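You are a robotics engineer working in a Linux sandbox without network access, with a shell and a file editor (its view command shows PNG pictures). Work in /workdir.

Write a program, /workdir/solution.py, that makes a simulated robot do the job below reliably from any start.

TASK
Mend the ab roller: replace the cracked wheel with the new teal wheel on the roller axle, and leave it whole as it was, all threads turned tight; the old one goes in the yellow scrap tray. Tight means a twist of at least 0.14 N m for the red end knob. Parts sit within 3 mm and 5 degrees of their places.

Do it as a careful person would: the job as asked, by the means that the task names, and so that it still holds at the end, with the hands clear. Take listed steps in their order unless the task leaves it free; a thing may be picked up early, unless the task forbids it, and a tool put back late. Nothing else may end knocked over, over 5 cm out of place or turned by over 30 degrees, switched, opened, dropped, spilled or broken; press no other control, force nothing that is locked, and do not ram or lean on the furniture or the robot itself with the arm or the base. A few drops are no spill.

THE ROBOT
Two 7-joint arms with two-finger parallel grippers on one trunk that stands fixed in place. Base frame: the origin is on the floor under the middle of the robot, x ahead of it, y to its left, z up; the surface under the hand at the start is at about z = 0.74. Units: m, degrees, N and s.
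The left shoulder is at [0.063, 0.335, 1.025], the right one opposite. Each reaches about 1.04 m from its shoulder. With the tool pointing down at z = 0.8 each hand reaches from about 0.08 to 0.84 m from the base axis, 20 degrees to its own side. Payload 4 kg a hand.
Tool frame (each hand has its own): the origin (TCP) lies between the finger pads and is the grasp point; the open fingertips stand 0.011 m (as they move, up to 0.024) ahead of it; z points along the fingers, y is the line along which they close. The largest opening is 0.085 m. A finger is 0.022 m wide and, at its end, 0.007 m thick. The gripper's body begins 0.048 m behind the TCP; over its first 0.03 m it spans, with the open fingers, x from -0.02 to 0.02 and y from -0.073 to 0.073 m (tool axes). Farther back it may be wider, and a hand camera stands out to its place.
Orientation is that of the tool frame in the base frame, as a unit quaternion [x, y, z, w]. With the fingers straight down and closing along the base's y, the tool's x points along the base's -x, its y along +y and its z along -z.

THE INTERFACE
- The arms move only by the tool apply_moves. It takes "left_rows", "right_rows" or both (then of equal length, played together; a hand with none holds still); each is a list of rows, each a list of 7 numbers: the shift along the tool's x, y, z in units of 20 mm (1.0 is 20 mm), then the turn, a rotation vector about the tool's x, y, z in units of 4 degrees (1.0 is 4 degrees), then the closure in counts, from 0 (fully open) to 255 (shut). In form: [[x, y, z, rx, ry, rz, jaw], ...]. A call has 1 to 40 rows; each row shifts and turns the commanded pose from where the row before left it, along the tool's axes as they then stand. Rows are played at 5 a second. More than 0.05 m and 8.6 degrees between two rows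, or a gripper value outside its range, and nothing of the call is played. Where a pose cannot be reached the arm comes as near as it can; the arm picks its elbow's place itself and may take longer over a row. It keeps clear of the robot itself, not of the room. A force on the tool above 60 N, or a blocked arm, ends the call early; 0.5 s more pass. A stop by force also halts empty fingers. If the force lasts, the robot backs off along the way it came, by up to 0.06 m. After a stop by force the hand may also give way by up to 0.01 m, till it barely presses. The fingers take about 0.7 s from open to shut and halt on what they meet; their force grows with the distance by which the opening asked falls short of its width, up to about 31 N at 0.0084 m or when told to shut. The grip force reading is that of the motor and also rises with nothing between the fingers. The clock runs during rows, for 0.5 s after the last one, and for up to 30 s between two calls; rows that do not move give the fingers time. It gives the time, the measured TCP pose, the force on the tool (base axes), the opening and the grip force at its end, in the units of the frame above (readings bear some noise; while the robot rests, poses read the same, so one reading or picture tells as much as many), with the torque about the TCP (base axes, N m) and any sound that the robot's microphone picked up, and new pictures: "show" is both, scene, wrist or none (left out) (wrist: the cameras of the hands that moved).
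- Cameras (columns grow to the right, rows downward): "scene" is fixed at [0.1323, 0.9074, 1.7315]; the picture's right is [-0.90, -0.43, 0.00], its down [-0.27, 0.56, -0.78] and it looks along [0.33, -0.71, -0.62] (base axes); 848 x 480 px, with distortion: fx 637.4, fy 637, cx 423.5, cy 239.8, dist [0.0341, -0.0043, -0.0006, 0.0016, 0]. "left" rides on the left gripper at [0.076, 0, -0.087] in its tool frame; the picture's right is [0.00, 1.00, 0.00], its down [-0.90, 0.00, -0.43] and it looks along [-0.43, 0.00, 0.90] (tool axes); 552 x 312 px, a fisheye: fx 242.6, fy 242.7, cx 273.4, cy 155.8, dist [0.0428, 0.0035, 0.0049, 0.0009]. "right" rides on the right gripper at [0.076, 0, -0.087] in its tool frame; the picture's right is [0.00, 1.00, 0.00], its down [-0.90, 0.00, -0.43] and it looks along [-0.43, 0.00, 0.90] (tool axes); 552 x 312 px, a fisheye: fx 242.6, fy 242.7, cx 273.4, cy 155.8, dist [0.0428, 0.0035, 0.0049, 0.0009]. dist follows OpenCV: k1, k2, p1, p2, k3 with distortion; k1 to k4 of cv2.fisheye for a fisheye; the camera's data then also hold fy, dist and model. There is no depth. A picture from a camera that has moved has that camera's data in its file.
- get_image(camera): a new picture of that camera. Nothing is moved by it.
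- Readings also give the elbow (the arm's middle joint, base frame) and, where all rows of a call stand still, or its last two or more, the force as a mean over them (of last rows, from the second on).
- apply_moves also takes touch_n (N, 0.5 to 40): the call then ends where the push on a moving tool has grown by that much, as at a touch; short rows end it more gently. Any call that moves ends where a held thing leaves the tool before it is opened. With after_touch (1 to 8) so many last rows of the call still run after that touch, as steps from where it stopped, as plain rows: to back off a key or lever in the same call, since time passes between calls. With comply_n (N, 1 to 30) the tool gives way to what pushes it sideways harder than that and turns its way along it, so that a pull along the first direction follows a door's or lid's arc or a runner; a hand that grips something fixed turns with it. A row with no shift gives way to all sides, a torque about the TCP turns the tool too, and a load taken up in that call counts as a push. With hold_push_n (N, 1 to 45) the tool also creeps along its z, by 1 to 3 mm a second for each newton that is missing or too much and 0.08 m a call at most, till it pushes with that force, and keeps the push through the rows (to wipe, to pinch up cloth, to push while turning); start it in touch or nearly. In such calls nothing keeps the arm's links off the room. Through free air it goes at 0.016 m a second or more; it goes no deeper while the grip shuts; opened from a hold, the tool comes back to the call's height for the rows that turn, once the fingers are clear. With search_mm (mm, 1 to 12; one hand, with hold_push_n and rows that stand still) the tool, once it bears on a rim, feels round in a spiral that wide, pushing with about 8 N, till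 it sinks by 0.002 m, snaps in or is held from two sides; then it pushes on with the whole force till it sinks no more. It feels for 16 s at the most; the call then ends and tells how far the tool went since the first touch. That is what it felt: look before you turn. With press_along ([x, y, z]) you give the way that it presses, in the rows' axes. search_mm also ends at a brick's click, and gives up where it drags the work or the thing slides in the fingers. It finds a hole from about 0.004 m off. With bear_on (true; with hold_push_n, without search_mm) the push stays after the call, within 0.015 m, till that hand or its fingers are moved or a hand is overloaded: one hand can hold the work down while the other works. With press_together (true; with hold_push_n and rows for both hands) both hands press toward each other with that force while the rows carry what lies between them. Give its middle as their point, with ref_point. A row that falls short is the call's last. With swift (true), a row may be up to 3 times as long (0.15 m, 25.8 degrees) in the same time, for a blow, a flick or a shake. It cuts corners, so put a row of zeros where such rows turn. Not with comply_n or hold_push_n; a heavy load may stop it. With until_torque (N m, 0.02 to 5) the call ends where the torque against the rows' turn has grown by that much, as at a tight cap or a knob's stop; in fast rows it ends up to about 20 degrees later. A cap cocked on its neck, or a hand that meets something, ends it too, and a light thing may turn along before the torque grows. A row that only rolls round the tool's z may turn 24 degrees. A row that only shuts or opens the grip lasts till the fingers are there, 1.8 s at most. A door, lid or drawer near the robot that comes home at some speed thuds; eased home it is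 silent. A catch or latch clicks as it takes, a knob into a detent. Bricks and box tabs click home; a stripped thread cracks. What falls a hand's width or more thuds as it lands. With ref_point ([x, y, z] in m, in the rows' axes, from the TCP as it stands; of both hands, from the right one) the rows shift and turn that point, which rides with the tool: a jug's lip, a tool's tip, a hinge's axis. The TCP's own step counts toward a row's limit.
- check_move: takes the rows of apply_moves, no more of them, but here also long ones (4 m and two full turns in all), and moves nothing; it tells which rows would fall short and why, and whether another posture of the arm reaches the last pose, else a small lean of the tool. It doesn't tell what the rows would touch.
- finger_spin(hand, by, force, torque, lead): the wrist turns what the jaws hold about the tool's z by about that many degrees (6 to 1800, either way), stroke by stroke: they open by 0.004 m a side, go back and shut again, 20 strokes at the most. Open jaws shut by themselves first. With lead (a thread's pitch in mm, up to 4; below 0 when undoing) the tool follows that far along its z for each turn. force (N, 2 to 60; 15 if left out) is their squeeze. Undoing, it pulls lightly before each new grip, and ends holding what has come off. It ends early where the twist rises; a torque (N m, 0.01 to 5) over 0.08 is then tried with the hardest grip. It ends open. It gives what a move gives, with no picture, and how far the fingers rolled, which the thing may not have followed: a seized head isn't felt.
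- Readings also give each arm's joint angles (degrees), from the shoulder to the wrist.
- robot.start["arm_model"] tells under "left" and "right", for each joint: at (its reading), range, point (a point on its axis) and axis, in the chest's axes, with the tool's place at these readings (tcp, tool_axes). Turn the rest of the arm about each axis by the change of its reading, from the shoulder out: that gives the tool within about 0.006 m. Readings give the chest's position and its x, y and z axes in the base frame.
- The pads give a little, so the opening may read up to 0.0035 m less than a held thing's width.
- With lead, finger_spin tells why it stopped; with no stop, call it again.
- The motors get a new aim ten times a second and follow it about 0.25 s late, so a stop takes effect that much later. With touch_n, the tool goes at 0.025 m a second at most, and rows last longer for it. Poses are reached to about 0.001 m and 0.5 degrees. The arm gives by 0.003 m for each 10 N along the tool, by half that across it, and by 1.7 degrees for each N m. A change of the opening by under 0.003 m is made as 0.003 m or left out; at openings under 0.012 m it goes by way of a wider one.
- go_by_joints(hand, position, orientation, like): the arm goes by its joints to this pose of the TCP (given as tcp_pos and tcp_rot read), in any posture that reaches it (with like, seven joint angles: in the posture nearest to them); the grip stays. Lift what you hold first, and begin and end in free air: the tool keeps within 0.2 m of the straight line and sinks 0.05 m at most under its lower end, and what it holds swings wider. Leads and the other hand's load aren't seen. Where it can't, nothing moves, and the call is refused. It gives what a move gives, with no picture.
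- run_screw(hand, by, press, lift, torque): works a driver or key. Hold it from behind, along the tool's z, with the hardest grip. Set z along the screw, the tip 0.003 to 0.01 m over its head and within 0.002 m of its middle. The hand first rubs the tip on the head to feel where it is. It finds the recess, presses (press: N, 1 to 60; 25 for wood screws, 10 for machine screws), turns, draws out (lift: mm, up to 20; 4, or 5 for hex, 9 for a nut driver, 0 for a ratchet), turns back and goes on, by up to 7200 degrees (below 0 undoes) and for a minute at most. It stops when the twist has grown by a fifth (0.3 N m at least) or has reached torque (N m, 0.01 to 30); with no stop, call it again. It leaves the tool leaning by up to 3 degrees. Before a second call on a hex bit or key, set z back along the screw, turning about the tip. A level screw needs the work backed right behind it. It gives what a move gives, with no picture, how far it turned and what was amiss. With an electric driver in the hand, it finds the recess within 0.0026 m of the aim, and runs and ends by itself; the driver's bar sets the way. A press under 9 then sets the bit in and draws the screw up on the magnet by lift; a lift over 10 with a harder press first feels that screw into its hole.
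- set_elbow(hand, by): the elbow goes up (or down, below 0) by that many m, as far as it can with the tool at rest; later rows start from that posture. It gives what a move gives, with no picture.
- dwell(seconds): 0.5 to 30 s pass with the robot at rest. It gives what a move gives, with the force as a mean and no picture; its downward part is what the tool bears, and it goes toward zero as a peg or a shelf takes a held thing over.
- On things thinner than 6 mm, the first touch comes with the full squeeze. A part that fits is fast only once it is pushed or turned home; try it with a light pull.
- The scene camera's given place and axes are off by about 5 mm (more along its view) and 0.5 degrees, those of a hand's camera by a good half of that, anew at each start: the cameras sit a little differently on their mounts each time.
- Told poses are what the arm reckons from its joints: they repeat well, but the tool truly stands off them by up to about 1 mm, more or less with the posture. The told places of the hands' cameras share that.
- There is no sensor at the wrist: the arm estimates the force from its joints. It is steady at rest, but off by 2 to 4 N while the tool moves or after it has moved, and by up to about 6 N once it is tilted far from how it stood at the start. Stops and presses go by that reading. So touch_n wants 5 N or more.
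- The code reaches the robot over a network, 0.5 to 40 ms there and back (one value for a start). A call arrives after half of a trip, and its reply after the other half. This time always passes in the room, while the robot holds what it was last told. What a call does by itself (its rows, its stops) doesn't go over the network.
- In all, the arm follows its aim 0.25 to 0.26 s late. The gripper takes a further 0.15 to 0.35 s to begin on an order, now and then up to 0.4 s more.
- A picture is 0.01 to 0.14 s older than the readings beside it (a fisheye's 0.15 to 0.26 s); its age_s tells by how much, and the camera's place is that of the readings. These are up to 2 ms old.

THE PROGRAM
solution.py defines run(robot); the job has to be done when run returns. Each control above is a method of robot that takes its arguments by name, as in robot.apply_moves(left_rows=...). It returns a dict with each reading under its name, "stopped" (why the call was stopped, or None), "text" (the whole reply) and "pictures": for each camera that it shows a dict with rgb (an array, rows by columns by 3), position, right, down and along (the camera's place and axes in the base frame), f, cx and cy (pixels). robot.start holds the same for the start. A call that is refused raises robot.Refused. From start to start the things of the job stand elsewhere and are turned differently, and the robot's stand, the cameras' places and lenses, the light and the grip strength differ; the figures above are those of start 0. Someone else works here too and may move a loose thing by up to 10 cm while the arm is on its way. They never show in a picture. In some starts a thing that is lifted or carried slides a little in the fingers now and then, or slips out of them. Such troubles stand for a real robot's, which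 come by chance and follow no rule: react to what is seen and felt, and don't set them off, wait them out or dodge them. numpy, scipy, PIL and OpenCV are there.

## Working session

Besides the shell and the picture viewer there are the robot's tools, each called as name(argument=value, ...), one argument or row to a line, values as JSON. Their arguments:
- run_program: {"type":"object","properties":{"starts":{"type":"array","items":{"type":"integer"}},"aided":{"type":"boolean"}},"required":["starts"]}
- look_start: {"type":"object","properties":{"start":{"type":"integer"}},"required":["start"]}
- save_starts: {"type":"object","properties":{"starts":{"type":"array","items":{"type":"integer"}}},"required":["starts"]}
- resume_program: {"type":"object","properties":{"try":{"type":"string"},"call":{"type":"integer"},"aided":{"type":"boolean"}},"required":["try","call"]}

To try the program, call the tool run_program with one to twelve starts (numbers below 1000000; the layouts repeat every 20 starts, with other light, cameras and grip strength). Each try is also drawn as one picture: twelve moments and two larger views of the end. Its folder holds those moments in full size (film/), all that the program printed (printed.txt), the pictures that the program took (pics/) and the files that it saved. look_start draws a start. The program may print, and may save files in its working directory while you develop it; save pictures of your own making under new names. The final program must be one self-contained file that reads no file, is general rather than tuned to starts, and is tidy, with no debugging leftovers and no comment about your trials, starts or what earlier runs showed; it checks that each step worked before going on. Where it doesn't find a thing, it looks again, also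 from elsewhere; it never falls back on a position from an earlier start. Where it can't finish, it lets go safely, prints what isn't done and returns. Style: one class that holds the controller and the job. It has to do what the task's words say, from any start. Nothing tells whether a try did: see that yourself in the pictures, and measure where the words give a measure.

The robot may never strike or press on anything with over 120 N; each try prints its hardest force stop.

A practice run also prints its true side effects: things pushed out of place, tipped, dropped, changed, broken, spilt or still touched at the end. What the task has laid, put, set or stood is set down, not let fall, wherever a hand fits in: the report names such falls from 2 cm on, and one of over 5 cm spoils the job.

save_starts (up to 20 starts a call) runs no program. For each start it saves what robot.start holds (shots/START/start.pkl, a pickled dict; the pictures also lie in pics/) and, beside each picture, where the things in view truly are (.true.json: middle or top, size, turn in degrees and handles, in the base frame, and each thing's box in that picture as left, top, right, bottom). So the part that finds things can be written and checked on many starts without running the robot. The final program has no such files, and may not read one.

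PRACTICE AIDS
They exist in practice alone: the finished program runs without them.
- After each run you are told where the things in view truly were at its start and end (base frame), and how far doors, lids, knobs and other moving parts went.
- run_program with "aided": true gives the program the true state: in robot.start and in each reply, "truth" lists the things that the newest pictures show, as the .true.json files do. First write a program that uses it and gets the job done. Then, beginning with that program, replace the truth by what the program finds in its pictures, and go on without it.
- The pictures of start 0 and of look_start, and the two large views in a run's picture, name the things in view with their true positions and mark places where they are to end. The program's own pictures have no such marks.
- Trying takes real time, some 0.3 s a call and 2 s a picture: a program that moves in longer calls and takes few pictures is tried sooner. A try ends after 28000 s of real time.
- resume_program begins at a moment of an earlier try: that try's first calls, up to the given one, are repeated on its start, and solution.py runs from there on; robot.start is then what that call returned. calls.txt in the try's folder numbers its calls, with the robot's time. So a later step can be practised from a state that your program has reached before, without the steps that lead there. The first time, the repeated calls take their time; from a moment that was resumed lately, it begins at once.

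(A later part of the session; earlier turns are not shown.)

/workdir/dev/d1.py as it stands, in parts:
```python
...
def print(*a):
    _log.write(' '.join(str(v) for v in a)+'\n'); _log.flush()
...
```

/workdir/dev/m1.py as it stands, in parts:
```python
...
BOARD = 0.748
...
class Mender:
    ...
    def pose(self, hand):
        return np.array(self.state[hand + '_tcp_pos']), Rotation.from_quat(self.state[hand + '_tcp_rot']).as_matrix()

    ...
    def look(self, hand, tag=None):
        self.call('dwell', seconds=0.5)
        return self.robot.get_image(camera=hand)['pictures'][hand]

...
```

View /tmp/m.png

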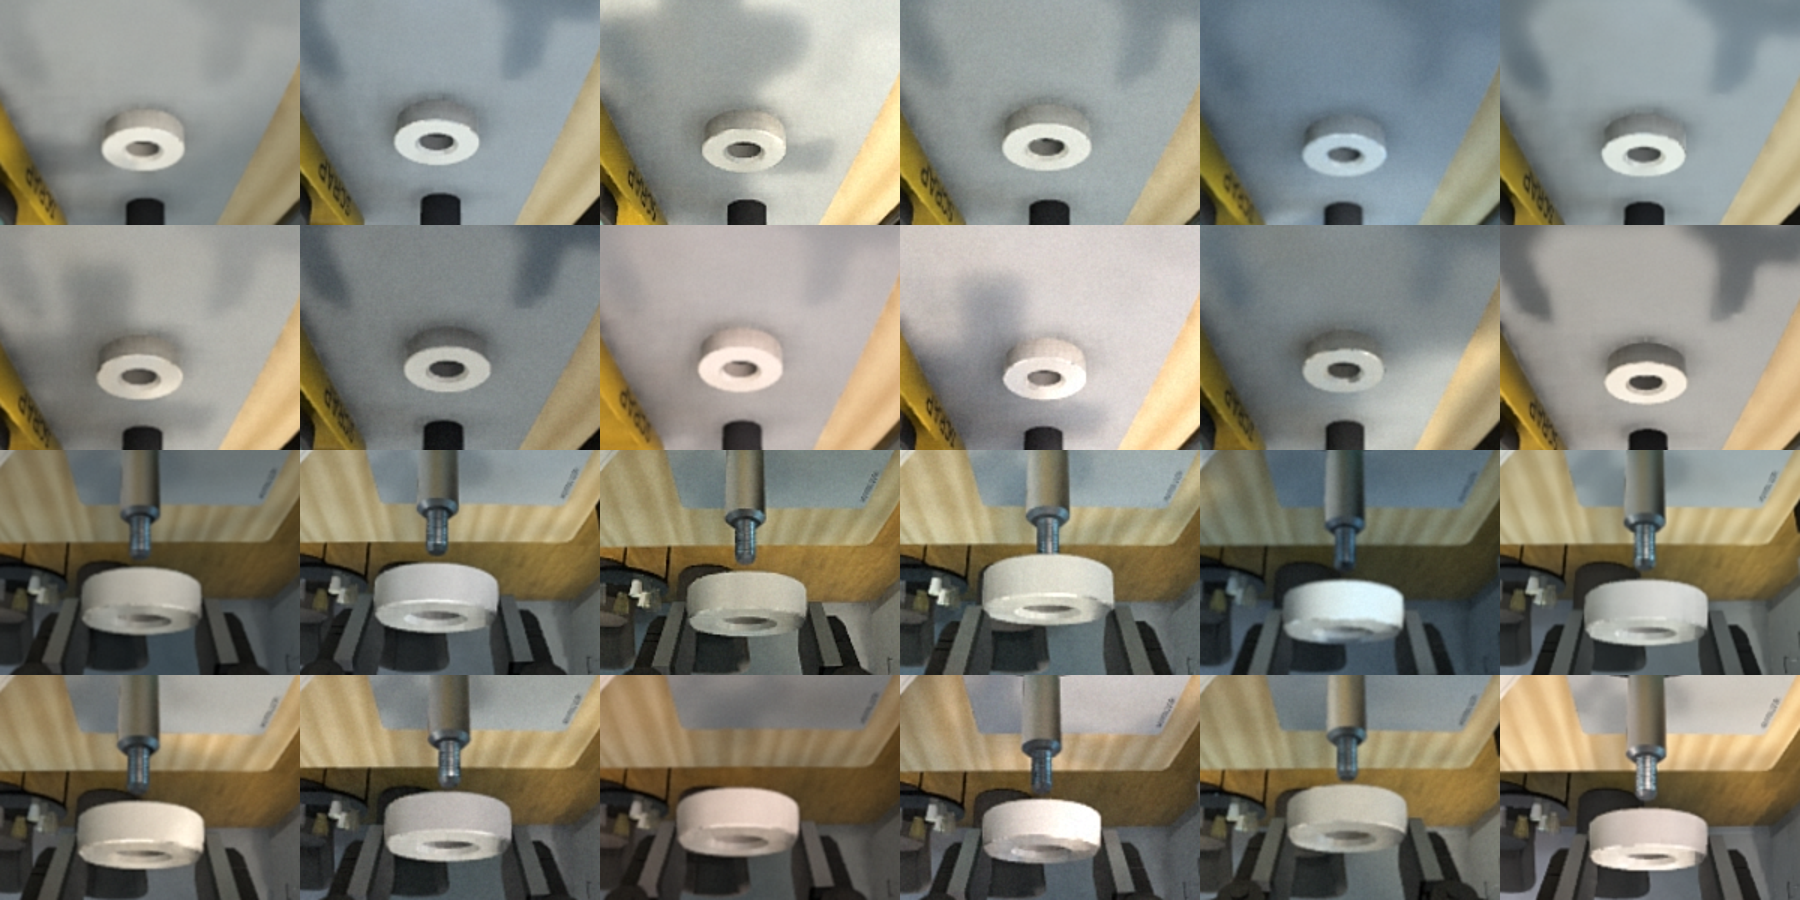

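```bash
cd /workdir
cat > dev/vis.py <<'E'
from collections import namedtuple
import cv2
import numpy as np
from scipy.spatial.transform import Rotation
UP = np.array([0.0, 0.0, 1.0]); BOARD = 0.748
Look = namedtuple('Look', 'form radius height tint')
View = namedtuple('View', 'hand rgb eye axes lens')
TEAL = Look('ring', 0.0671, 0.0265, (-1, 0.7, 0.3))
LK = dict(teal=TEAL, cracked=TEAL, red=Look('drum', 0.0165, 0.018, (1, -0.7, -0.3)), orange=Look('drum', 0.019, 0.014, (1, -0.4, -0.6)),
          white=Look('washer', 0.021, 0.012, (0.2, 0.3, 0.5)), black=Look('drum', 0.015, 0.085, (-0.4, -0.4, -0.2)), stand=Look('drum', 0.065, 0.012, (-1, 0, 0.6)))
def unit(v): return v / np.linalg.norm(v, axis=-1, keepdims=True)
class V:
    def __init__(s): s.mount = {'left': np.zeros(6), 'right': np.zeros(6)}
    def view(self, hand, picture):
        rgb = cv2.GaussianBlur(picture['rgb'].astype(np.float32), (0, 0), 0.7)
        axes = np.array([picture[k] for k in ('right', 'down', 'along')])
        lens = (picture['f'], picture['fy'], picture['cx'], picture['cy'], *picture['dist'])
        return View(hand, rgb, np.array(picture['position']), axes, lens)
    def to_camera(self, view, foot, axis, mount=None):
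        mount = self.mount[view.hand] if mount is None else mount
        turn = Rotation.from_rotvec(mount[3:]).as_matrix()
        return ((foot - view.eye) @ view.axes.T - mount[:3]) @ turn, axis @ view.axes.T @ turn
    @staticmethod
    def colours(view, points):
        fx, fy, cx, cy, *k = view.lens
        off = np.hypot(points[..., 0], points[..., 1]) + 1e-9
        angle = np.arctan2(off, points[..., 2])
        scale = angle * np.polyval([*k[::-1], 1], angle ** 2) / off
        u, v = cx + fx * scale * points[..., 0], cy + fy * scale * points[..., 1]
        inside = (u > 1) & (u < view.rgb.shape[1] - 2) & (v > 1) & (v < view.rgb.shape[0] - 2) & (angle < 1.03)
        u, v = (np.where(inside, w, 0).astype(np.float32).reshape(len(w), -1) for w in (u, v))
        return cv2.remap(view.rgb, u, v, cv2.INTER_LINEAR).reshape(points.shape), inside
    @staticmethod
    def outline(look, foot, axis, n):
        foot, axis = foot[..., None, :], axis[..., None, :]
        above = -(foot * axis).sum(-1, keepdims=True)
        near = -foot - above * axis
        limb = np.minimum(look.radius / np.linalg.norm(near, axis=-1, keepdims=True), 1)
        near = unit(near); side = np.cross(axis, near)
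        phi = (np.arange(n)[:, None] + 0.5) * 2 * np.pi / n
        out = np.cos(phi) * near + np.sin(phi) * side
        front, along = np.cos(phi) > limb, np.cross(axis, out)
        top = foot + look.height * axis
        edges = []
        if look.form == 'ring':
            edges.append((top + look.radius * out, along, out, front | True))
        else:
            edges.append((top + look.radius * out, along, np.where(above > look.height, out, axis), (front != (above > look.height)) | (look.form == 'washer') & (above > look.height + 0.03)))
            edges.append((foot + look.radius * out, along, np.where(above < 0, out, -axis), front != (above < 0)))
            m = int(n * look.height / look.radius / 8) + 1
            for sign in (1, -1):
                flank = limb * near + sign * np.sqrt(1 - limb ** 2) * side
                points = foot + look.radius * flank + (np.arange(m)[:, None] + 0.5) / m * look.height * axis
                edges.append((points, axis + 0 * points, flank + 0 * points, points[..., :1] < 9))
            if look.form == 'washer':
                edges.append(((top + 0.009 * out)[..., ::2, :], along[..., ::2, :], -out[..., ::2, :], (front | True)[..., ::2, :] & (above > look.height + 0.03)))
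        points, tangents, outward, seen = (np.concatenate(v, -2) for v in zip(*edges))
        normals = unit(np.cross(points, tangents))
        return points, normals * np.sign((normals * outward).sum(-1, keepdims=True)), seen[..., 0]
    def fit(self, look, views, pose, start, spread, spans=(8, 5, 3, 2.5)):
        x = start = np.array(start, float)
        for span in spans:
            steps = np.arange(-span - 1, span + 1.01, 0.25)
            rows, wanted, count = [], [], 0
            for view in views:
                def shape(x): return self.outline(look, *self.to_camera(view, *pose(x)), 96)
                points, normals, seen = shape(x)
                pixel = np.linalg.norm(points, axis=1, keepdims=True) / view.lens[0]
                rgb, inside = self.colours(view, points[:, None] + steps[:, None] * (pixel * normals)[:, None])
                tint = rgb @ look.tint / (rgb.mean((1, 2))[:, None] + 15)
                fall = tint[:, :-8] - tint[:, 8:]
                best = fall.argmax(1)
                seen = seen & inside.all(1); count += seen.sum()
                good = seen & (fall.max(1) > 0.06) & (best > 0) & (best < fall.shape[1] - 1)
                slope = [((shape(x + 1e-5 * e)[0] - points) * normals / pixel).sum(1) / 1e-5 for e in np.eye(len(x))]
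                rows.append(np.transpose(slope)[good]); wanted.append(steps[4:-4][best][good])
            s_ = [len(w) for w in wanted]
            rows, wanted = np.concatenate(rows), np.concatenate(wanted)
            miss, stiff = np.zeros(len(wanted)), np.diag(1 / np.square(spread))
            for _ in range(8):
                weight = 1 / (1 + (miss / 0.7) ** 2) / 4
                step = np.linalg.solve(rows.T * weight @ rows + stiff, rows.T @ (weight * wanted) + stiff @ (start - x))
                miss = rows @ step - wanted
            x = x + step
        self.dbg = [round(float(np.median(abs(m))), 2) for m in np.split(miss, np.cumsum(s_)[:-1]) if len(m)]
        return x, (abs(miss) < 1).sum() / max(count, 1)
E
cat > dev/t1.py <<'E'
import sys; sys.path.insert(0,'/workdir/dev')
from vis import *
import pickle, glob, time
RUNS=sorted(glob.glob('/workdir/runs/01[01]_start*'))
def load(run,pat): return [pickle.load(open(f,'rb')) for f in sorted(glob.glob(run+'/'+pat))]
def calib(v,run,hand,free=False,sel=None):
    D=[d for d in load(run,'*_cal.pkl')+load(run,'*_rest.pkl')+load(run,'*_survey.pkl') if d['hand']==hand]
    if sel: D=[D[i] for i in sel]
    A=np.array(D[0]['T']['roller axle']['centre'])*[1,1,0]
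    views=[v.view(hand,d['pic']) for d in D]
    x,q=v.fit(TEAL,views,lambda x:(A+[x[6],x[7],.892+x[8]],UP,x[:6]),np.zeros(9),[.003,.003,.005,.006,.006,.006,.01,.01,.01 if free else .0003],spans=(12,8,5,3,2.5))
    v.mount[hand]=x[:6]; return x,q
if __name__=='__main__':
  for free in (0,1):
    for run in RUNS[:(14 if not free else 5)]:
        for hand in ('left','right'):
            v=V(); t=time.time(); x,q=calib(v,run,hand,free)
            print(run[-7:],hand[0],np.round(x[:3]*1e3,1),np.round(np.degrees(x[3:6]),2),np.round(x[6:]*1e3,1),round(q,2),v.dbg,round(time.time()-t,1))
E
python3 dev/t1.py
```

```text
start10 l [ 0.   0.8 -2. ] [0.02 0.03 0.29] [ 0.8 -0.2 -0.2] 0.89 [0.24, 0.25, 0.25, 0.24, 0.25, 0.26, 0.24] 0.2
start10 r [0.  0.5 2.7] [ 0.07  0.15 -0.07] [-1.3 -0.4 -0.2] 0.89 [0.25, 0.19, 0.23, 0.21, 0.22, 0.29, 0.25] 0.2
_start6 l [ 1.1 -0.5  7.1] [ 0.05  0.41 -0.02] [ 1.  -0.3  0.1] 0.9 [0.2, 0.19, 0.25, 0.26, 0.24, 0.26, 0.29] 0.2
_start6 r [-0.6 -1.1 -3.4] [ 0.1   0.02 -0.16] [-0.9 -1.7 -0.1] 0.89 [0.27, 0.25, 0.24, 0.25, 0.25, 0.25, 0.21] 0.2
_start0 l [ 1.2 -1.  -6.8] [-0.11  0.07 -0.06] [ 0.7 -0.1 -0. ] 0.88 [0.24, 0.02, 0.23, 0.04, 0.23, 0.25, 0.26] 0.2
_start0 r [ 1.5  2.4 -1.4] [-0.08  0.07  0.19] [-0.5 -0.5 -0.1] 0.88 [0.25, 0.25, 0.24, 0.02, 0.23, 0.25, 0.24] 0.2
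_start1 l [ 2.3 -2.7 -4.5] [ 0.39  0.04 -0.07] [-0.3 -0.4  0.1] 0.89 [0.23, 0.23, 0.26, 0.23, 0.23, 0.26, 0.27] 0.2
_start1 r [2.5 4.3 2. ] [-0.08  0.22 -0.21] [-0.3  1.2 -0.3] 0.89 [0.29, 0.22, 0.01, 0.25, 0.21, 0.25, 0.28] 0.1
start11 l [ 2.3  2.3 -0.9] [-0.04  0.24 -0.02] [-0.2  0.9 -0. ] 0.89 [0.24, 0.22, 0.25, 0.25, 0.24, 0.25, 0.25] 0.1
start11 r [3.3 2.4 0.6] [-0.35  0.06  0.04] [ 0.3  0.5 -0.1] 0.89 [0.25, 0.01, 0.24, 0.23, 0.24, 0.27, 0.25] 0.2
start12 l [ 2.  -2.1 -2.4] [-0.32 -0.02 -0.22] [-0.5 -0.2  0.3] 0.87 [0.25, 0.24, 0.26, 0.27, 0.22, 0.26, 0.29] 0.2
start12 r [ 1.4  1.2 -4. ] [0.16 0.26 0.19] [ 0.6 -0.8 -0.2] 0.9 [0.26, 0.24, 0.24, 0.24, 0.22, 0.26, 0.22] 0.2
start13 l [-0.7  0.5  2.8] [ 0.14  0.24 -0.06] [-0.6 -0.2  0. ] 0.89 [0.23, 0.26, 0.24, 0.23, 0.25, 0.27, 0.26] 0.1
start13 r [-0.2  4.6 -1.9] [0.08 0.15 0.05] [ 1.6 -1.1 -0.3] 0.89 [0.25, 0.22, 0.26, 0.24, 0.24, 0.38, 0.24] 0.1
_start2 l [ 0.8 -3.2 -5.3] [ 0.02  0.06 -0.05] [ 0.8 -0.6  0.1] 0.89 [0.24, 0.21, 0.23, 0.25, 0.23, 0.27, 0.25] 0.1
_start2 r [-0.   1.8 -3.1] [0.18 0.06 0.05] [-1.  -1.3 -0.2] 0.88 [0.21, 0.2, 0.24, 0.25, 0.23, 0.25, 0.24] 0.1
_start3 l [-1.3  1.6 -0.1] [-0.12 -0.17 -0.02] [ 1.5  1.2 -0.1] 0.89 [0.22, 0.23, 0.25, 0.25, 0.25, 0.27, 0.27] 0.1
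_start3 r [0.4 1.2 8.5] [ 0.09 -0.16 -0.03] [-0.4 -0.8 -0.1] 0.89 [0.24, 0.24, 0.24, 0.25, 0.22, 0.5, 0.24] 0.1
_start4 l [-0.4 -0.6 -0.7] [ 0.04  0.43 -0.07] [-0.3 -0.1  0.1] 0.89 [0.02, 0.25, 0.24, 0.25, 0.24, 0.26, 0.48] 0.1
_start4 r [ -0.9   2.1 -11.4] [ 0.23  0.16 -0.02] [ 1.1  0.2 -0.3] 0.89 [0.23, 0.23, 0.24, 0.25, 0.23, 0.37, 0.24] 0.1
_start5 l [ 0.5  0.6 -5.6] [0.03 0.23 0.  ] [-0.1 -0.2  0.1] 0.89 [0.24, 0.24, 0.26, 0.25, 0.26, 0.25, 0.27] 0.1
_start5 r [ 1.4 -1.3 -2.8] [-0.09  0.07  0.12] [-1.2 -1.3 -0.2] 0.88 [0.25, 0.23, 0.26, 0.24, 0.22, 0.25, 0.24] 0.1
_start7 l [-0.9  1.4 -1.6] [ 0.07  0.11 -0.21] [0.1 0.6 0.1] 0.89 [0.25, 0.24, 0.24, 0.23, 0.25, 0.5, 0.25] 0.1
_start7 r [ 0.1 -1.5  1. ] [-0.11  0.14 -0.06] [ 0.2 -1.7 -0.2] 0.89 [0.25, 0.24, 0.26, 0.24, 0.24, 0.25, 0.23] 0.1
_start8 l [ 1.4  0.4 -3. ] [0.03 0.34 0.18] [-0.9  0.3 -0. ] 0.89 [0.01, 0.22, 0.24, 0.24, 0.24, 0.26, 0.25] 0.1
_start8 r [2.4 0.6 4.4] [ 0.19 -0.05 -0.15] [ 0.   0.5 -0.2] 0.89 [0.24, 0.22, 0.24, 0.24, 0.23, 0.25, 0.03] 0.1
_start9 l [-3.2  2.4 -3.8] [ 0.13 -0.11  0.18] [-0.7  0.8 -0.1] 0.9 [0.26, 0.22, 0.25, 0.23, 0.24, 0.25, 0.21] 0.1
_start9 r [-0.6  2.4  4. ] [-0.04  0.15 -0.19] [ 0.2  0.8 -0.2] 0.89 [0.02, 0.23, 0.26, 0.25, 0.19, 0.26, 0.21] 0.1
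start10 l [ 0.   0.1 -1.5] [-0.02  0.03  0.29] [ 0.8 -0.3 -0.8] 0.89 [0.24, 0.22, 0.48, 0.24, 0.26, 0.26, 0.24] 0.2
start10 r [-0.1 -0.3  3.1] [ 0.    0.17 -0.05] [-1.3 -0.2 -0.9] 0.89 [0.24, 0.02, 0.02, 0.13, 0.25, 0.26, 0.25] 0.2
_start6 l [ 1.  -0.   6.7] [ 0.08  0.41 -0.01] [ 1.  -0.2  0.5] 0.89 [0.23, 0.22, 0.25, 0.25, 0.24, 0.26, 0.29] 0.2
_start6 r [-0.7 -1.9 -3. ] [ 0.04  0.03 -0.16] [-0.9 -1.6 -0.8] 0.89 [0.25, 0.26, 0.24, 0.23, 0.25, 0.26, 0.24] 0.2
_start0 l [ 1.1 -1.1 -6.8] [-0.11  0.08 -0.06] [ 0.7 -0.1 -0.1] 0.88 [0.25, 0.03, 0.23, 0.13, 0.24, 0.25, 0.25] 0.1
_start0 r [ 1.5  1.9 -0.9] [-0.11  0.07  0.19] [-0.5 -0.4 -0.7] 0.89 [0.24, 0.24, 0.24, 0.13, 0.23, 0.25, 0.25] 0.1
_start1 l [ 2.2 -2.4 -4.8] [ 0.4   0.05 -0.06] [-0.3 -0.4  0.4] 0.89 [0.26, 0.22, 0.27, 0.22, 0.24, 0.27, 0.26] 0.1
_start1 r [2.5 3.  2.9] [-0.16  0.23 -0.22] [-0.3  1.3 -1.5] 0.89 [0.24, 0.24, 0.25, 0.24, 0.24, 0.23, 0.24] 0.1
start11 l [ 2.3  2.3 -0.8] [-0.04  0.23 -0.01] [-0.2  0.9 -0.1] 0.89 [0.2, 0.22, 0.24, 0.25, 0.24, 0.26, 0.26] 0.1
start11 r [3.2 1.7 1.1] [-0.41  0.07  0.03] [ 0.3  0.6 -0.9] 0.89 [0.23, 0.02, 0.24, 0.25, 0.25, 0.26, 0.25] 0.1
```

```bash
cd /workdir && cat >> dev/vis.py <<'E'
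    def score(self, look, view, feet, axes):
        scores = []
        for i in range(0, len(feet), 4000):
            points, normals, seen = self.outline(look, *self.to_camera(view, feet[i:i + 4000], axes[i:i + 4000]), 24)
            (inner, a), (outer, b) = (self.colours(view, points + k * normals) for k in (-0.003, 0.003))
            contrast = (inner - outer) @ look.tint / ((inner + outer).mean(-1) / 2 + 15)
            scores.append((np.tanh(contrast / look.gap) * (seen & a & b)).sum(1) / seen.sum(1))
        return np.concatenate(scores)
    def locate(self, look, view, near, reach):
        ticks = np.arange(-reach, reach + 0.001, 0.003)
        feet = near + np.stack(np.meshgrid(ticks, ticks, [0]), -1).reshape(-1, 3)
        scores = self.score(look, view, feet, np.tile(UP, (len(feet), 1)))
        foot = feet[scores.argmax()]
        x, share = self.fit(look, [view], lambda x: (foot + [*x, 0], UP), [0, 0], [0.01, 0.01], (5, 3, 2.5))
        foot = foot + [*x, 0]
        self.alt = scores[np.linalg.norm(feet - foot, axis=1) > 0.025].max(initial=0)
        return foot, self.score(look, view, foot[None], UP[None])[0], share
    def in_hand(self, look, view, foot, pinch, side):
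        ahead = np.cross(side, UP)
        def pose(x):
            axis = np.cos(x[3]) * UP + np.sin(x[3]) * ahead
            return foot + x[0] * ahead + x[1] * side + (x[2] + pinch) * UP - pinch * axis, axis
        grid = np.stack(np.meshgrid(np.arange(-6, 7, 2), [0], np.arange(-12, 5, 2), [-100, -50, 0, 50, 100]), -1).reshape(-1, 4) / 1000
        scores = self.score(look, view, *map(np.array, zip(*map(pose, grid))))
        best = grid[np.argmax(scores - 2 * np.abs(grid[:, 0]) - 0.3 * np.abs(grid[:, 3]))]
        x, share = self.fit(look, [view], lambda x: pose(x + best), np.zeros(4), [0.005, 0.002, 0.005, 0.05])
        return x + best, scores.max(), share
E
sed -i "s/'form radius height tint')/'form radius height tint gap')/; s/TEAL = Look('ring', 0.0671, 0.0265, (-1, 0.7, 0.3))/TEAL = Look('ring', 0.0671, 0.0263, (-1, 0.7, 0.3), 0.5)/; s/cracked=TEAL/cracked=TEAL._replace(gap=0.2)/; s/(1, -0.7, -0.3))/(1, -0.7, -0.3), 0.6)/; s/(1, -0.4, -0.6))/(1, -0.4, -0.6), 0.6)/; s/(0.2, 0.3, 0.5))/(0.2, 0.3, 0.5), 0.2)/; s/(-0.4, -0.4, -0.2))/(-0.4, -0.4, -0.2), 0.5)/; s/(-1, 0, 0.6))/(-1, 0, 0.6), 0.3)/" dev/vis.py
cat > dev/t2.py <<'E'
import sys; sys.path.insert(0,'/workdir/dev')
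from t1 import *
import collections
KEY={'new teal wheel':('teal',.034,.024,.044),'upper teal wheel':('teal',.034,.024,.044),'cracked wheel':('cracked',.034,.024,.044),'red end knob':('red',.018,0.009,.033),'orange spacer':('orange',.014,.002,.038),'white collar':('white',.012,.002,.042),'black grip':('black',.085,.052,.03)}
S=collections.defaultdict(list)
tags=sys.argv[1].split(',')
for run in RUNS:
    v=V(); off={h:calib(v,run,h)[0][6:8] for h in ('left','right')}
    for tag in tags:
      for d in load(run,f'*_{tag}_*.pkl'):
        name=d['tag'].split(' ',1)[1]; k,h,pinch,w=KEY[name]; t=d['T'][name]; foot=np.array(t['centre'])-h/2*UP; view=v.view(d['hand'],d['pic']); pos,rot=d['pose']
        if tag in('hover','near','before','parked','search','onaxle'):
            if tag!='onaxle': foot[2]=.752 if k=='cracked' else .748
            f,sc,sh=v.locate(LK[k],view,foot+[.011,-.023,0],.12)
            e=(f-foot)[:2]*1e3; S[tag,name].append([*e,sc,v.alt,sh])
            if abs(e).max()>4: print('BAD',run[-7:],tag,name,np.round(e,1),round(sc,2),round(sh,2))
        else:
            if d['width']<.02: continue
            if k=='red': nom=pos-UP*.0245
            else: nom=pos+rot@[.011,0,np.sqrt(.0571**2-(w/2-.005)**2)-.032]-pinch*UP
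            x,sc,sh=v.in_hand(LK[k],view,nom,pinch,rot[:,1]); ah=np.cross(rot[:,1],UP)
            c=nom+x[0]*ah+x[1]*rot[:,1]+(x[2]+pinch)*UP+(h/2-pinch)*(UP+x[3]*ah); e=c-t['centre']
            S[tag,name].append([x[0]*1e3,x[1]*1e3,e@ah*1e3,e[2]*1e3,np.degrees(x[3]),sc,sh])
            if abs(e).max()>.004 or abs(x[3])>.06: print('BAD',run[-7:],tag,name,np.round(S[tag,name][-1],2),t['tilt'])
for k in sorted(S):
    a=np.array(S[k]); print(k,len(a),'med',np.round(np.median(a,0),2),'sd',np.round(a.std(0),2),'min',np.round(a.min(0)[-3:],2),'max',np.round(a.max(0)[-2],2))
E
time python3 dev/t2.py hover,before,onaxle; time python3 dev/t2.py gripped,above,lifted
```

```text
BAD start10 before white collar [-29.2  47.4] 0.61 0.26
BAD _start6 before white collar [-63.3  -3.7] 0.73 0.27
BAD _start1 before orange spacer [1.2 4.3] 0.78 1.0
BAD start13 before white collar [-56.9 -51. ] 0.39 0.09
BAD _start2 before white collar [-40.1 103.6] 0.53 0.25
BAD _start3 before white collar [97.4 52.8] 0.26 0.28
BAD _start3 before white collar [-64.2  -5.7] 0.58 0.16
BAD _start5 before white collar [-66.4   1.8] 0.52 0.08
BAD _start7 before white collar [-63.3  -2.2] 0.65 0.16
BAD _start8 before white collar [-2.   5.6] 0.35 0.43
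BAD _start9 before white collar [ 89.3 -38.5] 0.63 0.16
('before', 'black grip') 13 med [-0.01  0.57  0.96  0.52  0.91] sd [1.03 1.11 0.01 0.08 0.04] min [0.94 0.43 0.81] max 0.76
('before', 'new teal wheel') 27 med [ 0.1  -0.78  0.8   0.41  0.93] sd [0.57 0.7  0.03 0.16 0.08] min [0.74 0.29 0.57] max 0.7
('before', 'orange spacer') 14 med [0.17 1.67 0.74 0.31 0.91] sd [0.94 1.46 0.05 0.04 0.16] min [0.58 0.22 0.4 ] max 0.41
('before', 'red end knob') 13 med [ 0.02 -1.22  0.91  0.32  0.55] sd [0.91 1.05 0.02 0.05 0.09] min [0.87 0.25 0.42] max 0.4
('before', 'upper teal wheel') 13 med [ 0.21 -0.73  0.79  0.39  0.94] sd [0.69 0.84 0.02 0.02 0.12] min [0.76 0.37 0.51] max 0.44
('before', 'white collar') 15 med [-1.99  1.76  0.52  0.59  0.27] sd [49.74 35.62  0.12  0.13  0.18] min [0.26 0.34 0.08] max 0.77
('hover', 'black grip') 13 med [0.12 0.03 0.96 0.51 0.91] sd [1.1  0.99 0.02 0.04 0.08] min [0.91 0.44 0.75] max 0.59
('hover', 'new teal wheel') 27 med [-0.   -0.66  0.93  0.33  1.  ] sd [0.57 0.75 0.01 0.28 0.01] min [0.9  0.24 0.96] max 0.87
('hover', 'orange spacer') 14 med [0.16 0.84 0.83 0.37 0.76] sd [0.87 1.1  0.03 0.11 0.14] min [0.72 0.19 0.51] max 0.59
('hover', 'red end knob') 13 med [ 0.15 -1.27  0.91  0.3   0.8 ] sd [0.84 0.99 0.02 0.03 0.06] min [0.87 0.27 0.66] max 0.37
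('hover', 'upper teal wheel') 13 med [-0.03 -0.3   0.92  0.3   1.  ] sd [0.73 0.86 0.01 0.02 0.02] min [0.9  0.28 0.95] max 0.32
('hover', 'white collar') 15 med [ 0.06 -0.42  0.59  0.42  0.6 ] sd [0.96 1.01 0.07 0.04 0.04] min [0.45 0.28 0.48] max 0.46
('onaxle', 'black grip') 13 med [-0.23  1.33  0.64  0.34  0.77] sd [0.79 1.12 0.06 0.04 0.06] min [0.53 0.3  0.7 ] max 0.42
('onaxle', 'cracked wheel') 13 med [-0.22 -0.23  0.74  0.41  0.88] sd [1.04 0.89 0.03 0.03 0.03] min [0.7  0.35 0.82] max 0.45
('onaxle', 'orange spacer') 13 med [-0.25  0.22  0.85  0.3   0.82] sd [0.89 0.99 0.01 0.03 0.03] min [0.84 0.27 0.75] max 0.36
('onaxle', 'upper teal wheel') 13 med [ 0.08 -0.18  0.91  0.37  0.96] sd [0.77 0.62 0.01 0.03 0.02] min [0.9 0.3 0.9] max 0.4
('onaxle', 'white collar') 13 med [-0.25 -1.03  0.82  0.46  0.67] sd [1.04 1.09 0.03 0.03 0.03] min [0.78 0.41 0.63] max 0.5
BAD start10 above black grip [ 6.92  2.66  8.14 -1.25 -1.49  0.77  0.4 ] 1
BAD start10 above red end knob [ 1.83 -0.61  0.56 -4.29  0.8   0.72  0.65] 0
BAD start10 lifted black grip [ 5.27  3.01  6.31 -0.52  0.05  0.87  0.4 ] 1
BAD start10 lifted red end knob [ 3.13  1.05  2.93 -5.06 -0.11  0.88  0.8 ] 0
BAD _start6 above black grip [ 4.54  1.49  4.01 -0.68 -1.19  0.82  0.24] 0
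BAD _start6 lifted black grip [ 6.13  1.91  6.05 -0.2  -0.78  0.96  0.41] 0
BAD _start0 gripped white collar [ 6.93  1.51  8.06 -5.41  9.72  0.91  0.51] 0
BAD _start0 above red end knob [ 2.84 -1.08  2.2  -4.8   0.09  0.73  0.73] 0
BAD _start0 lifted red end knob [ 1.81 -0.05  2.11 -4.54 -0.01  0.92  0.73] 0
BAD _start1 gripped white collar [ 1.51 -0.94  3.24 -3.22 11.44  0.91  0.48] 0
BAD _start1 above orange spacer [ 4.51 -0.96  4.48 -0.49 -0.13  0.9   0.91] 0
BAD _start1 lifted orange spacer [ 4.97 -0.72  5.1  -0.01  0.19  0.85  0.96] 0
BAD _start1 lifted white collar [ 6.16 -0.87  6.79 -0.66 -1.82  0.64  0.56] 0
BAD start11 gripped white collar [ 7.32  0.06  8.68 -5.8   9.38  0.93  0.51] 0
BAD start11 gripped orange spacer [ 9.87 -0.05 10.55 -6.37  9.33  0.91  0.61] 0
BAD start11 above black grip [ 4.19 -0.79  4.72 -0.73 -2.87  0.8   0.26] 2
BAD start11 above red end knob [ 4.39 -0.14  4.   -5.09 -0.42  0.72  0.57] 0
BAD start11 lifted orange spacer [ 4.8  -0.77  4.08 -0.86 -0.55  0.86  0.95] 0
BAD start11 lifted white collar [ 5.68 -0.86  5.25 -1.42 -1.91  0.8   0.66] 1
BAD start11 lifted red end knob [ 3.02 -1.1   3.71 -4.87 -0.13  0.91  0.69] 0
BAD start12 gripped white collar [ 7.32  0.5   9.02 -5.69  9.23  0.97  0.56] 0
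BAD start12 gripped orange spacer [ 2.94 -0.2   5.25 -3.69  9.1   0.89  0.41] 0
BAD start12 above black grip [ 5.77  0.84  5.75 -0.6   0.31  0.78  0.5 ] 0
BAD start12 above red end knob [ 4.12 -1.38  2.85 -4.05 -0.28  0.75  0.69] 1
BAD start12 lifted white collar [ 7.54  0.74  7.95 -5.62  9.36  0.82  0.55] 1
BAD start13 gripped white collar [ 7.89 -0.06  7.43 -5.74  8.74  0.82  0.5 ] 1
BAD start13 gripped orange spacer [10.73  0.67 10.21 -7.29 10.17  0.86  0.59] 0
BAD start13 above black grip [ 6.57  0.87  6.7  -1.44 -0.1   0.86  0.41] 0
BAD start13 lifted orange spacer [ 0.26 -0.83 -0.4   1.15 -5.95  0.76  0.66] 0
BAD start13 lifted black grip [ 6.69  0.08  7.08 -1.18 -1.87  0.86  0.4 ] 0
BAD _start2 gripped white collar [ 6.27 -0.68  6.96 -5.89  9.91  0.9   0.53] 0
BAD _start2 gripped orange spacer [ 7.99  0.25  8.64 -5.62  9.24  0.85  0.49] 0
BAD _start2 above black grip [ 9.78  1.08 11.15 -2.36 -2.66  0.84  0.16] 0
BAD _start2 lifted white collar [ 4.68  1.4   4.41 -1.08 -1.47  0.58  0.63] 0
BAD _start3 gripped white collar [ 5.93  1.68  6.44 -5.03  9.11  0.92  0.65] 0
BAD _start3 above black grip [ 5.16 -0.54  3.8  -0.45  3.61  0.85  0.21] 0
BAD _start3 lifted red end knob [ 1.2   0.13  1.2  -4.11 -0.03  0.91  0.71] 0
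BAD _start5 above black grip [ 7.79  2.4   7.65 -0.4   0.2   0.62  0.41] 0
BAD _start5 above red end knob [ 2.42 -0.9   2.14 -5.29  0.07  0.77  0.7 ] 0
BAD _start5 lifted white collar [ 4.29  1.07  5.26 -1.34 -0.46  0.6   0.62] 0
BAD _start5 lifted black grip [ 5.64  2.45  5.49 -0.72 -0.07  0.87  0.4 ] 0
BAD _start7 lifted red end knob [ 1.12 -0.32  1.32 -4.21 -0.19  0.91  0.77] 0
BAD _start8 above black grip [ 7.46  1.48  6.74 -0.24 -0.26  0.82  0.38] 0
BAD _start8 lifted white collar [ 5.64  0.28  5.08 -0.88 -0.33  0.66  0.67] 0
BAD _start9 gripped white collar [ 4.48  0.38  4.89 -3.3   7.96  0.95  0.48] 0
BAD _start9 lifted orange spacer [ 5.05 -0.22  4.39 -0.18  0.1   0.82  0.94] 0
BAD _start9 lifted black grip [ 4.87  1.97  4.99 -0.57  0.07  0.96  0.4 ] 0
BAD _start9 lifted red end knob [ 3.67 -0.39  3.47 -4.02 -0.05  0.87  0.75] 1
('above', 'black grip') 13 med [ 5.16  0.87  4.72 -0.73 -1.19  0.82  0.29] sd [2.22 1.07 2.42 0.55 1.71 0.06 0.1 ] min [-2.87  0.62  0.16] max 0.86
('above', 'new teal wheel') 13 med [ 0.58  0.35  0.38  0.01 -0.2   0.81  0.9 ] sd [0.91 0.49 0.63 0.37 0.27 0.02 0.07] min [-0.31  0.75  0.64] max 0.82
('above', 'orange spacer') 13 med [ 2.62 -0.03  2.53 -0.44 -0.56  0.92  0.91] sd [1.08 0.78 1.04 0.38 0.59 0.03 0.03] min [-1.08  0.85  0.87] max 0.95
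('above', 'red end knob') 12 med [ 2.38 -0.57  2.08 -3.69  0.13  0.73  0.72] sd [0.93 0.77 0.87 0.68 0.31 0.02 0.07] min [-0.42  0.71  0.57] max 0.78
('above', 'upper teal wheel') 13 med [0.56 0.07 0.53 0.03 0.12 0.82 0.9 ] sd [0.72 0.51 0.56 0.35 0.24 0.02 0.01] min [-0.34  0.75  0.89] max 0.83
('above', 'white collar') 12 med [ 1.94 -0.17  2.05 -0.56 -0.32  0.99  0.84] sd [1.1  0.68 0.86 0.56 0.88 0.03 0.12] min [-1.07  0.92  0.58] max 1.0
('gripped', 'black grip') 13 med [ 1.2  -0.23  0.77 -0.04 -0.04  0.85  0.79] sd [1.16 0.81 1.19 0.58 0.65 0.03 0.04] min [-1.03  0.76  0.71] max 0.87
('gripped', 'cracked wheel') 13 med [ 0.29 -0.01 -0.28 -0.2   0.04  0.76  0.82] sd [1.08 0.71 0.94 0.25 0.11 0.02 0.04] min [-0.11  0.73  0.7 ] max 0.78
('gripped', 'orange spacer') 13 med [ 2.43 -0.02  2.13 -0.41  0.69  0.88  0.79] sd [3.32 0.6  3.48 2.63 4.15 0.02 0.14] min [0.08 0.85 0.41] max 0.91
('gripped', 'upper teal wheel') 13 med [ 0.5   0.2   0.23 -0.03  0.04  0.75  0.85] sd [0.75 0.57 0.76 0.23 0.07 0.02 0.03] min [-0.06  0.7   0.75] max 0.78
('gripped', 'white collar') 13 med [ 4.48  0.06  4.89 -3.3   8.74  0.92  0.56] sd [3.03 0.82 3.47 2.49 4.02 0.04 0.11] min [1.11 0.82 0.48] max 0.97
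('lifted', 'black grip') 13 med [ 3.71  1.49  3.47 -0.33 -0.33  0.92  0.4 ] sd [1.78 1.03 1.9  0.48 1.07 0.03 0.07] min [-1.87  0.86  0.24] max 0.96
('lifted', 'new teal wheel') 27 med [0.89 0.31 0.42 0.1  0.04 0.78 0.9 ] sd [0.71 0.52 0.71 0.41 0.22 0.03 0.01] min [-0.33  0.68  0.88] max 0.84
('lifted', 'orange spacer') 13 med [ 3.6  -0.2   3.25 -0.52 -0.38  0.83  0.95] sd [1.41 0.71 1.35 0.55 1.54 0.03 0.08] min [-5.95  0.75  0.66] max 0.87
('lifted', 'red end knob') 12 med [ 2.16  0.04  2.11 -3.96 -0.04  0.91  0.74] sd [1.14 0.65 0.92 0.47 0.08 0.02 0.03] min [-0.19  0.87  0.69] max 0.95
('lifted', 'upper teal wheel') 13 med [0.4  0.1  0.36 0.27 0.08 0.81 0.9 ] sd [0.7  0.52 0.67 0.43 0.2  0.02 0.05] min [-0.26  0.79  0.7 ] max 0.85
('lifted', 'white collar') 12 med [ 4.42  0.05  4.17 -1.07 -0.56  0.62  0.6 ] sd [1.57 0.8  1.79 1.36 3.01 0.1  0.06] min [-3.07  0.5   0.48] max 0.82
real	0m53.580s
user	0m46.078s
sys	0m8.836s

real	0m14.618s
user	0m13.473s
sys	0m1.244s
```

```bash
cd /workdir && cat > dev/ov.py <<'E'
import sys; sys.path.insert(0,'/workdir/dev')
import numpy as np, cv2
def overlay(v, look, view, rgb, foot, axis, sc=4, pad=18, size=(440,440)):
    pts,nn,seen=v.outline(look,*v.to_camera(view,foot,axis),64); pts=pts[seen]
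    fx,fy,cx,cy,*k=view.lens; off=np.hypot(pts[:,0],pts[:,1]); a=np.arctan2(off,pts[:,2]); s=a*np.polyval([*k[::-1],1],a*a)/off
    uv=np.c_[cx+fx*s*pts[:,0],cy+fy*s*pts[:,1]]; c=(uv.min(0)+uv.max(0))/2; sc=min(size)/(np.ptp(uv,axis=0).max()+2*pad)
    M=np.array([[sc,0,size[0]/2-sc*c[0]],[0,sc,size[1]/2-sc*c[1]]]); im=cv2.warpAffine(rgb,M,size,flags=cv2.INTER_CUBIC)
    for p in uv: cv2.circle(im,tuple(int(round(t)) for t in M@[*p,1]),1,(0,255,0),-1)
    return im
def sheet(ims,cols,f='/tmp/m.png'):
    ims=ims+[ims[0]*0]*(-len(ims)%cols)
    cv2.imwrite(f,np.vstack([np.hstack(ims[i:i+cols]) for i in range(0,len(ims),cols)])[...,::-1])
E
cat > /tmp/o.py <<'E'
import sys; sys.path.insert(0,'/workdir/dev')
from t1 import *; from ov import *
KEY={'red end knob':('red',.018),'orange spacer':('orange',.014),'white collar':('white',.012),'black grip':('black',.085)}
ims=[]
for run in ('/workdir/runs/011_start8',):
    v=V(); calib(v,run,'right'); calib(v,run,'left')
    for tag in ('hover','lifted','above'):
        for name,(k,h) in KEY.items():
            d=load(run,f'*_{tag}_{name.replace(" ","_")}.pkl')[0]
            ims.append(overlay(v,LK[k],v.view('right',d['pic']),d['pic']['rgb'],np.array(d['T'][name]['centre'])-h/2*UP,UP))
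sheet(ims,4)
E
python3 /tmp/o.py
```

```text
(no output)
```

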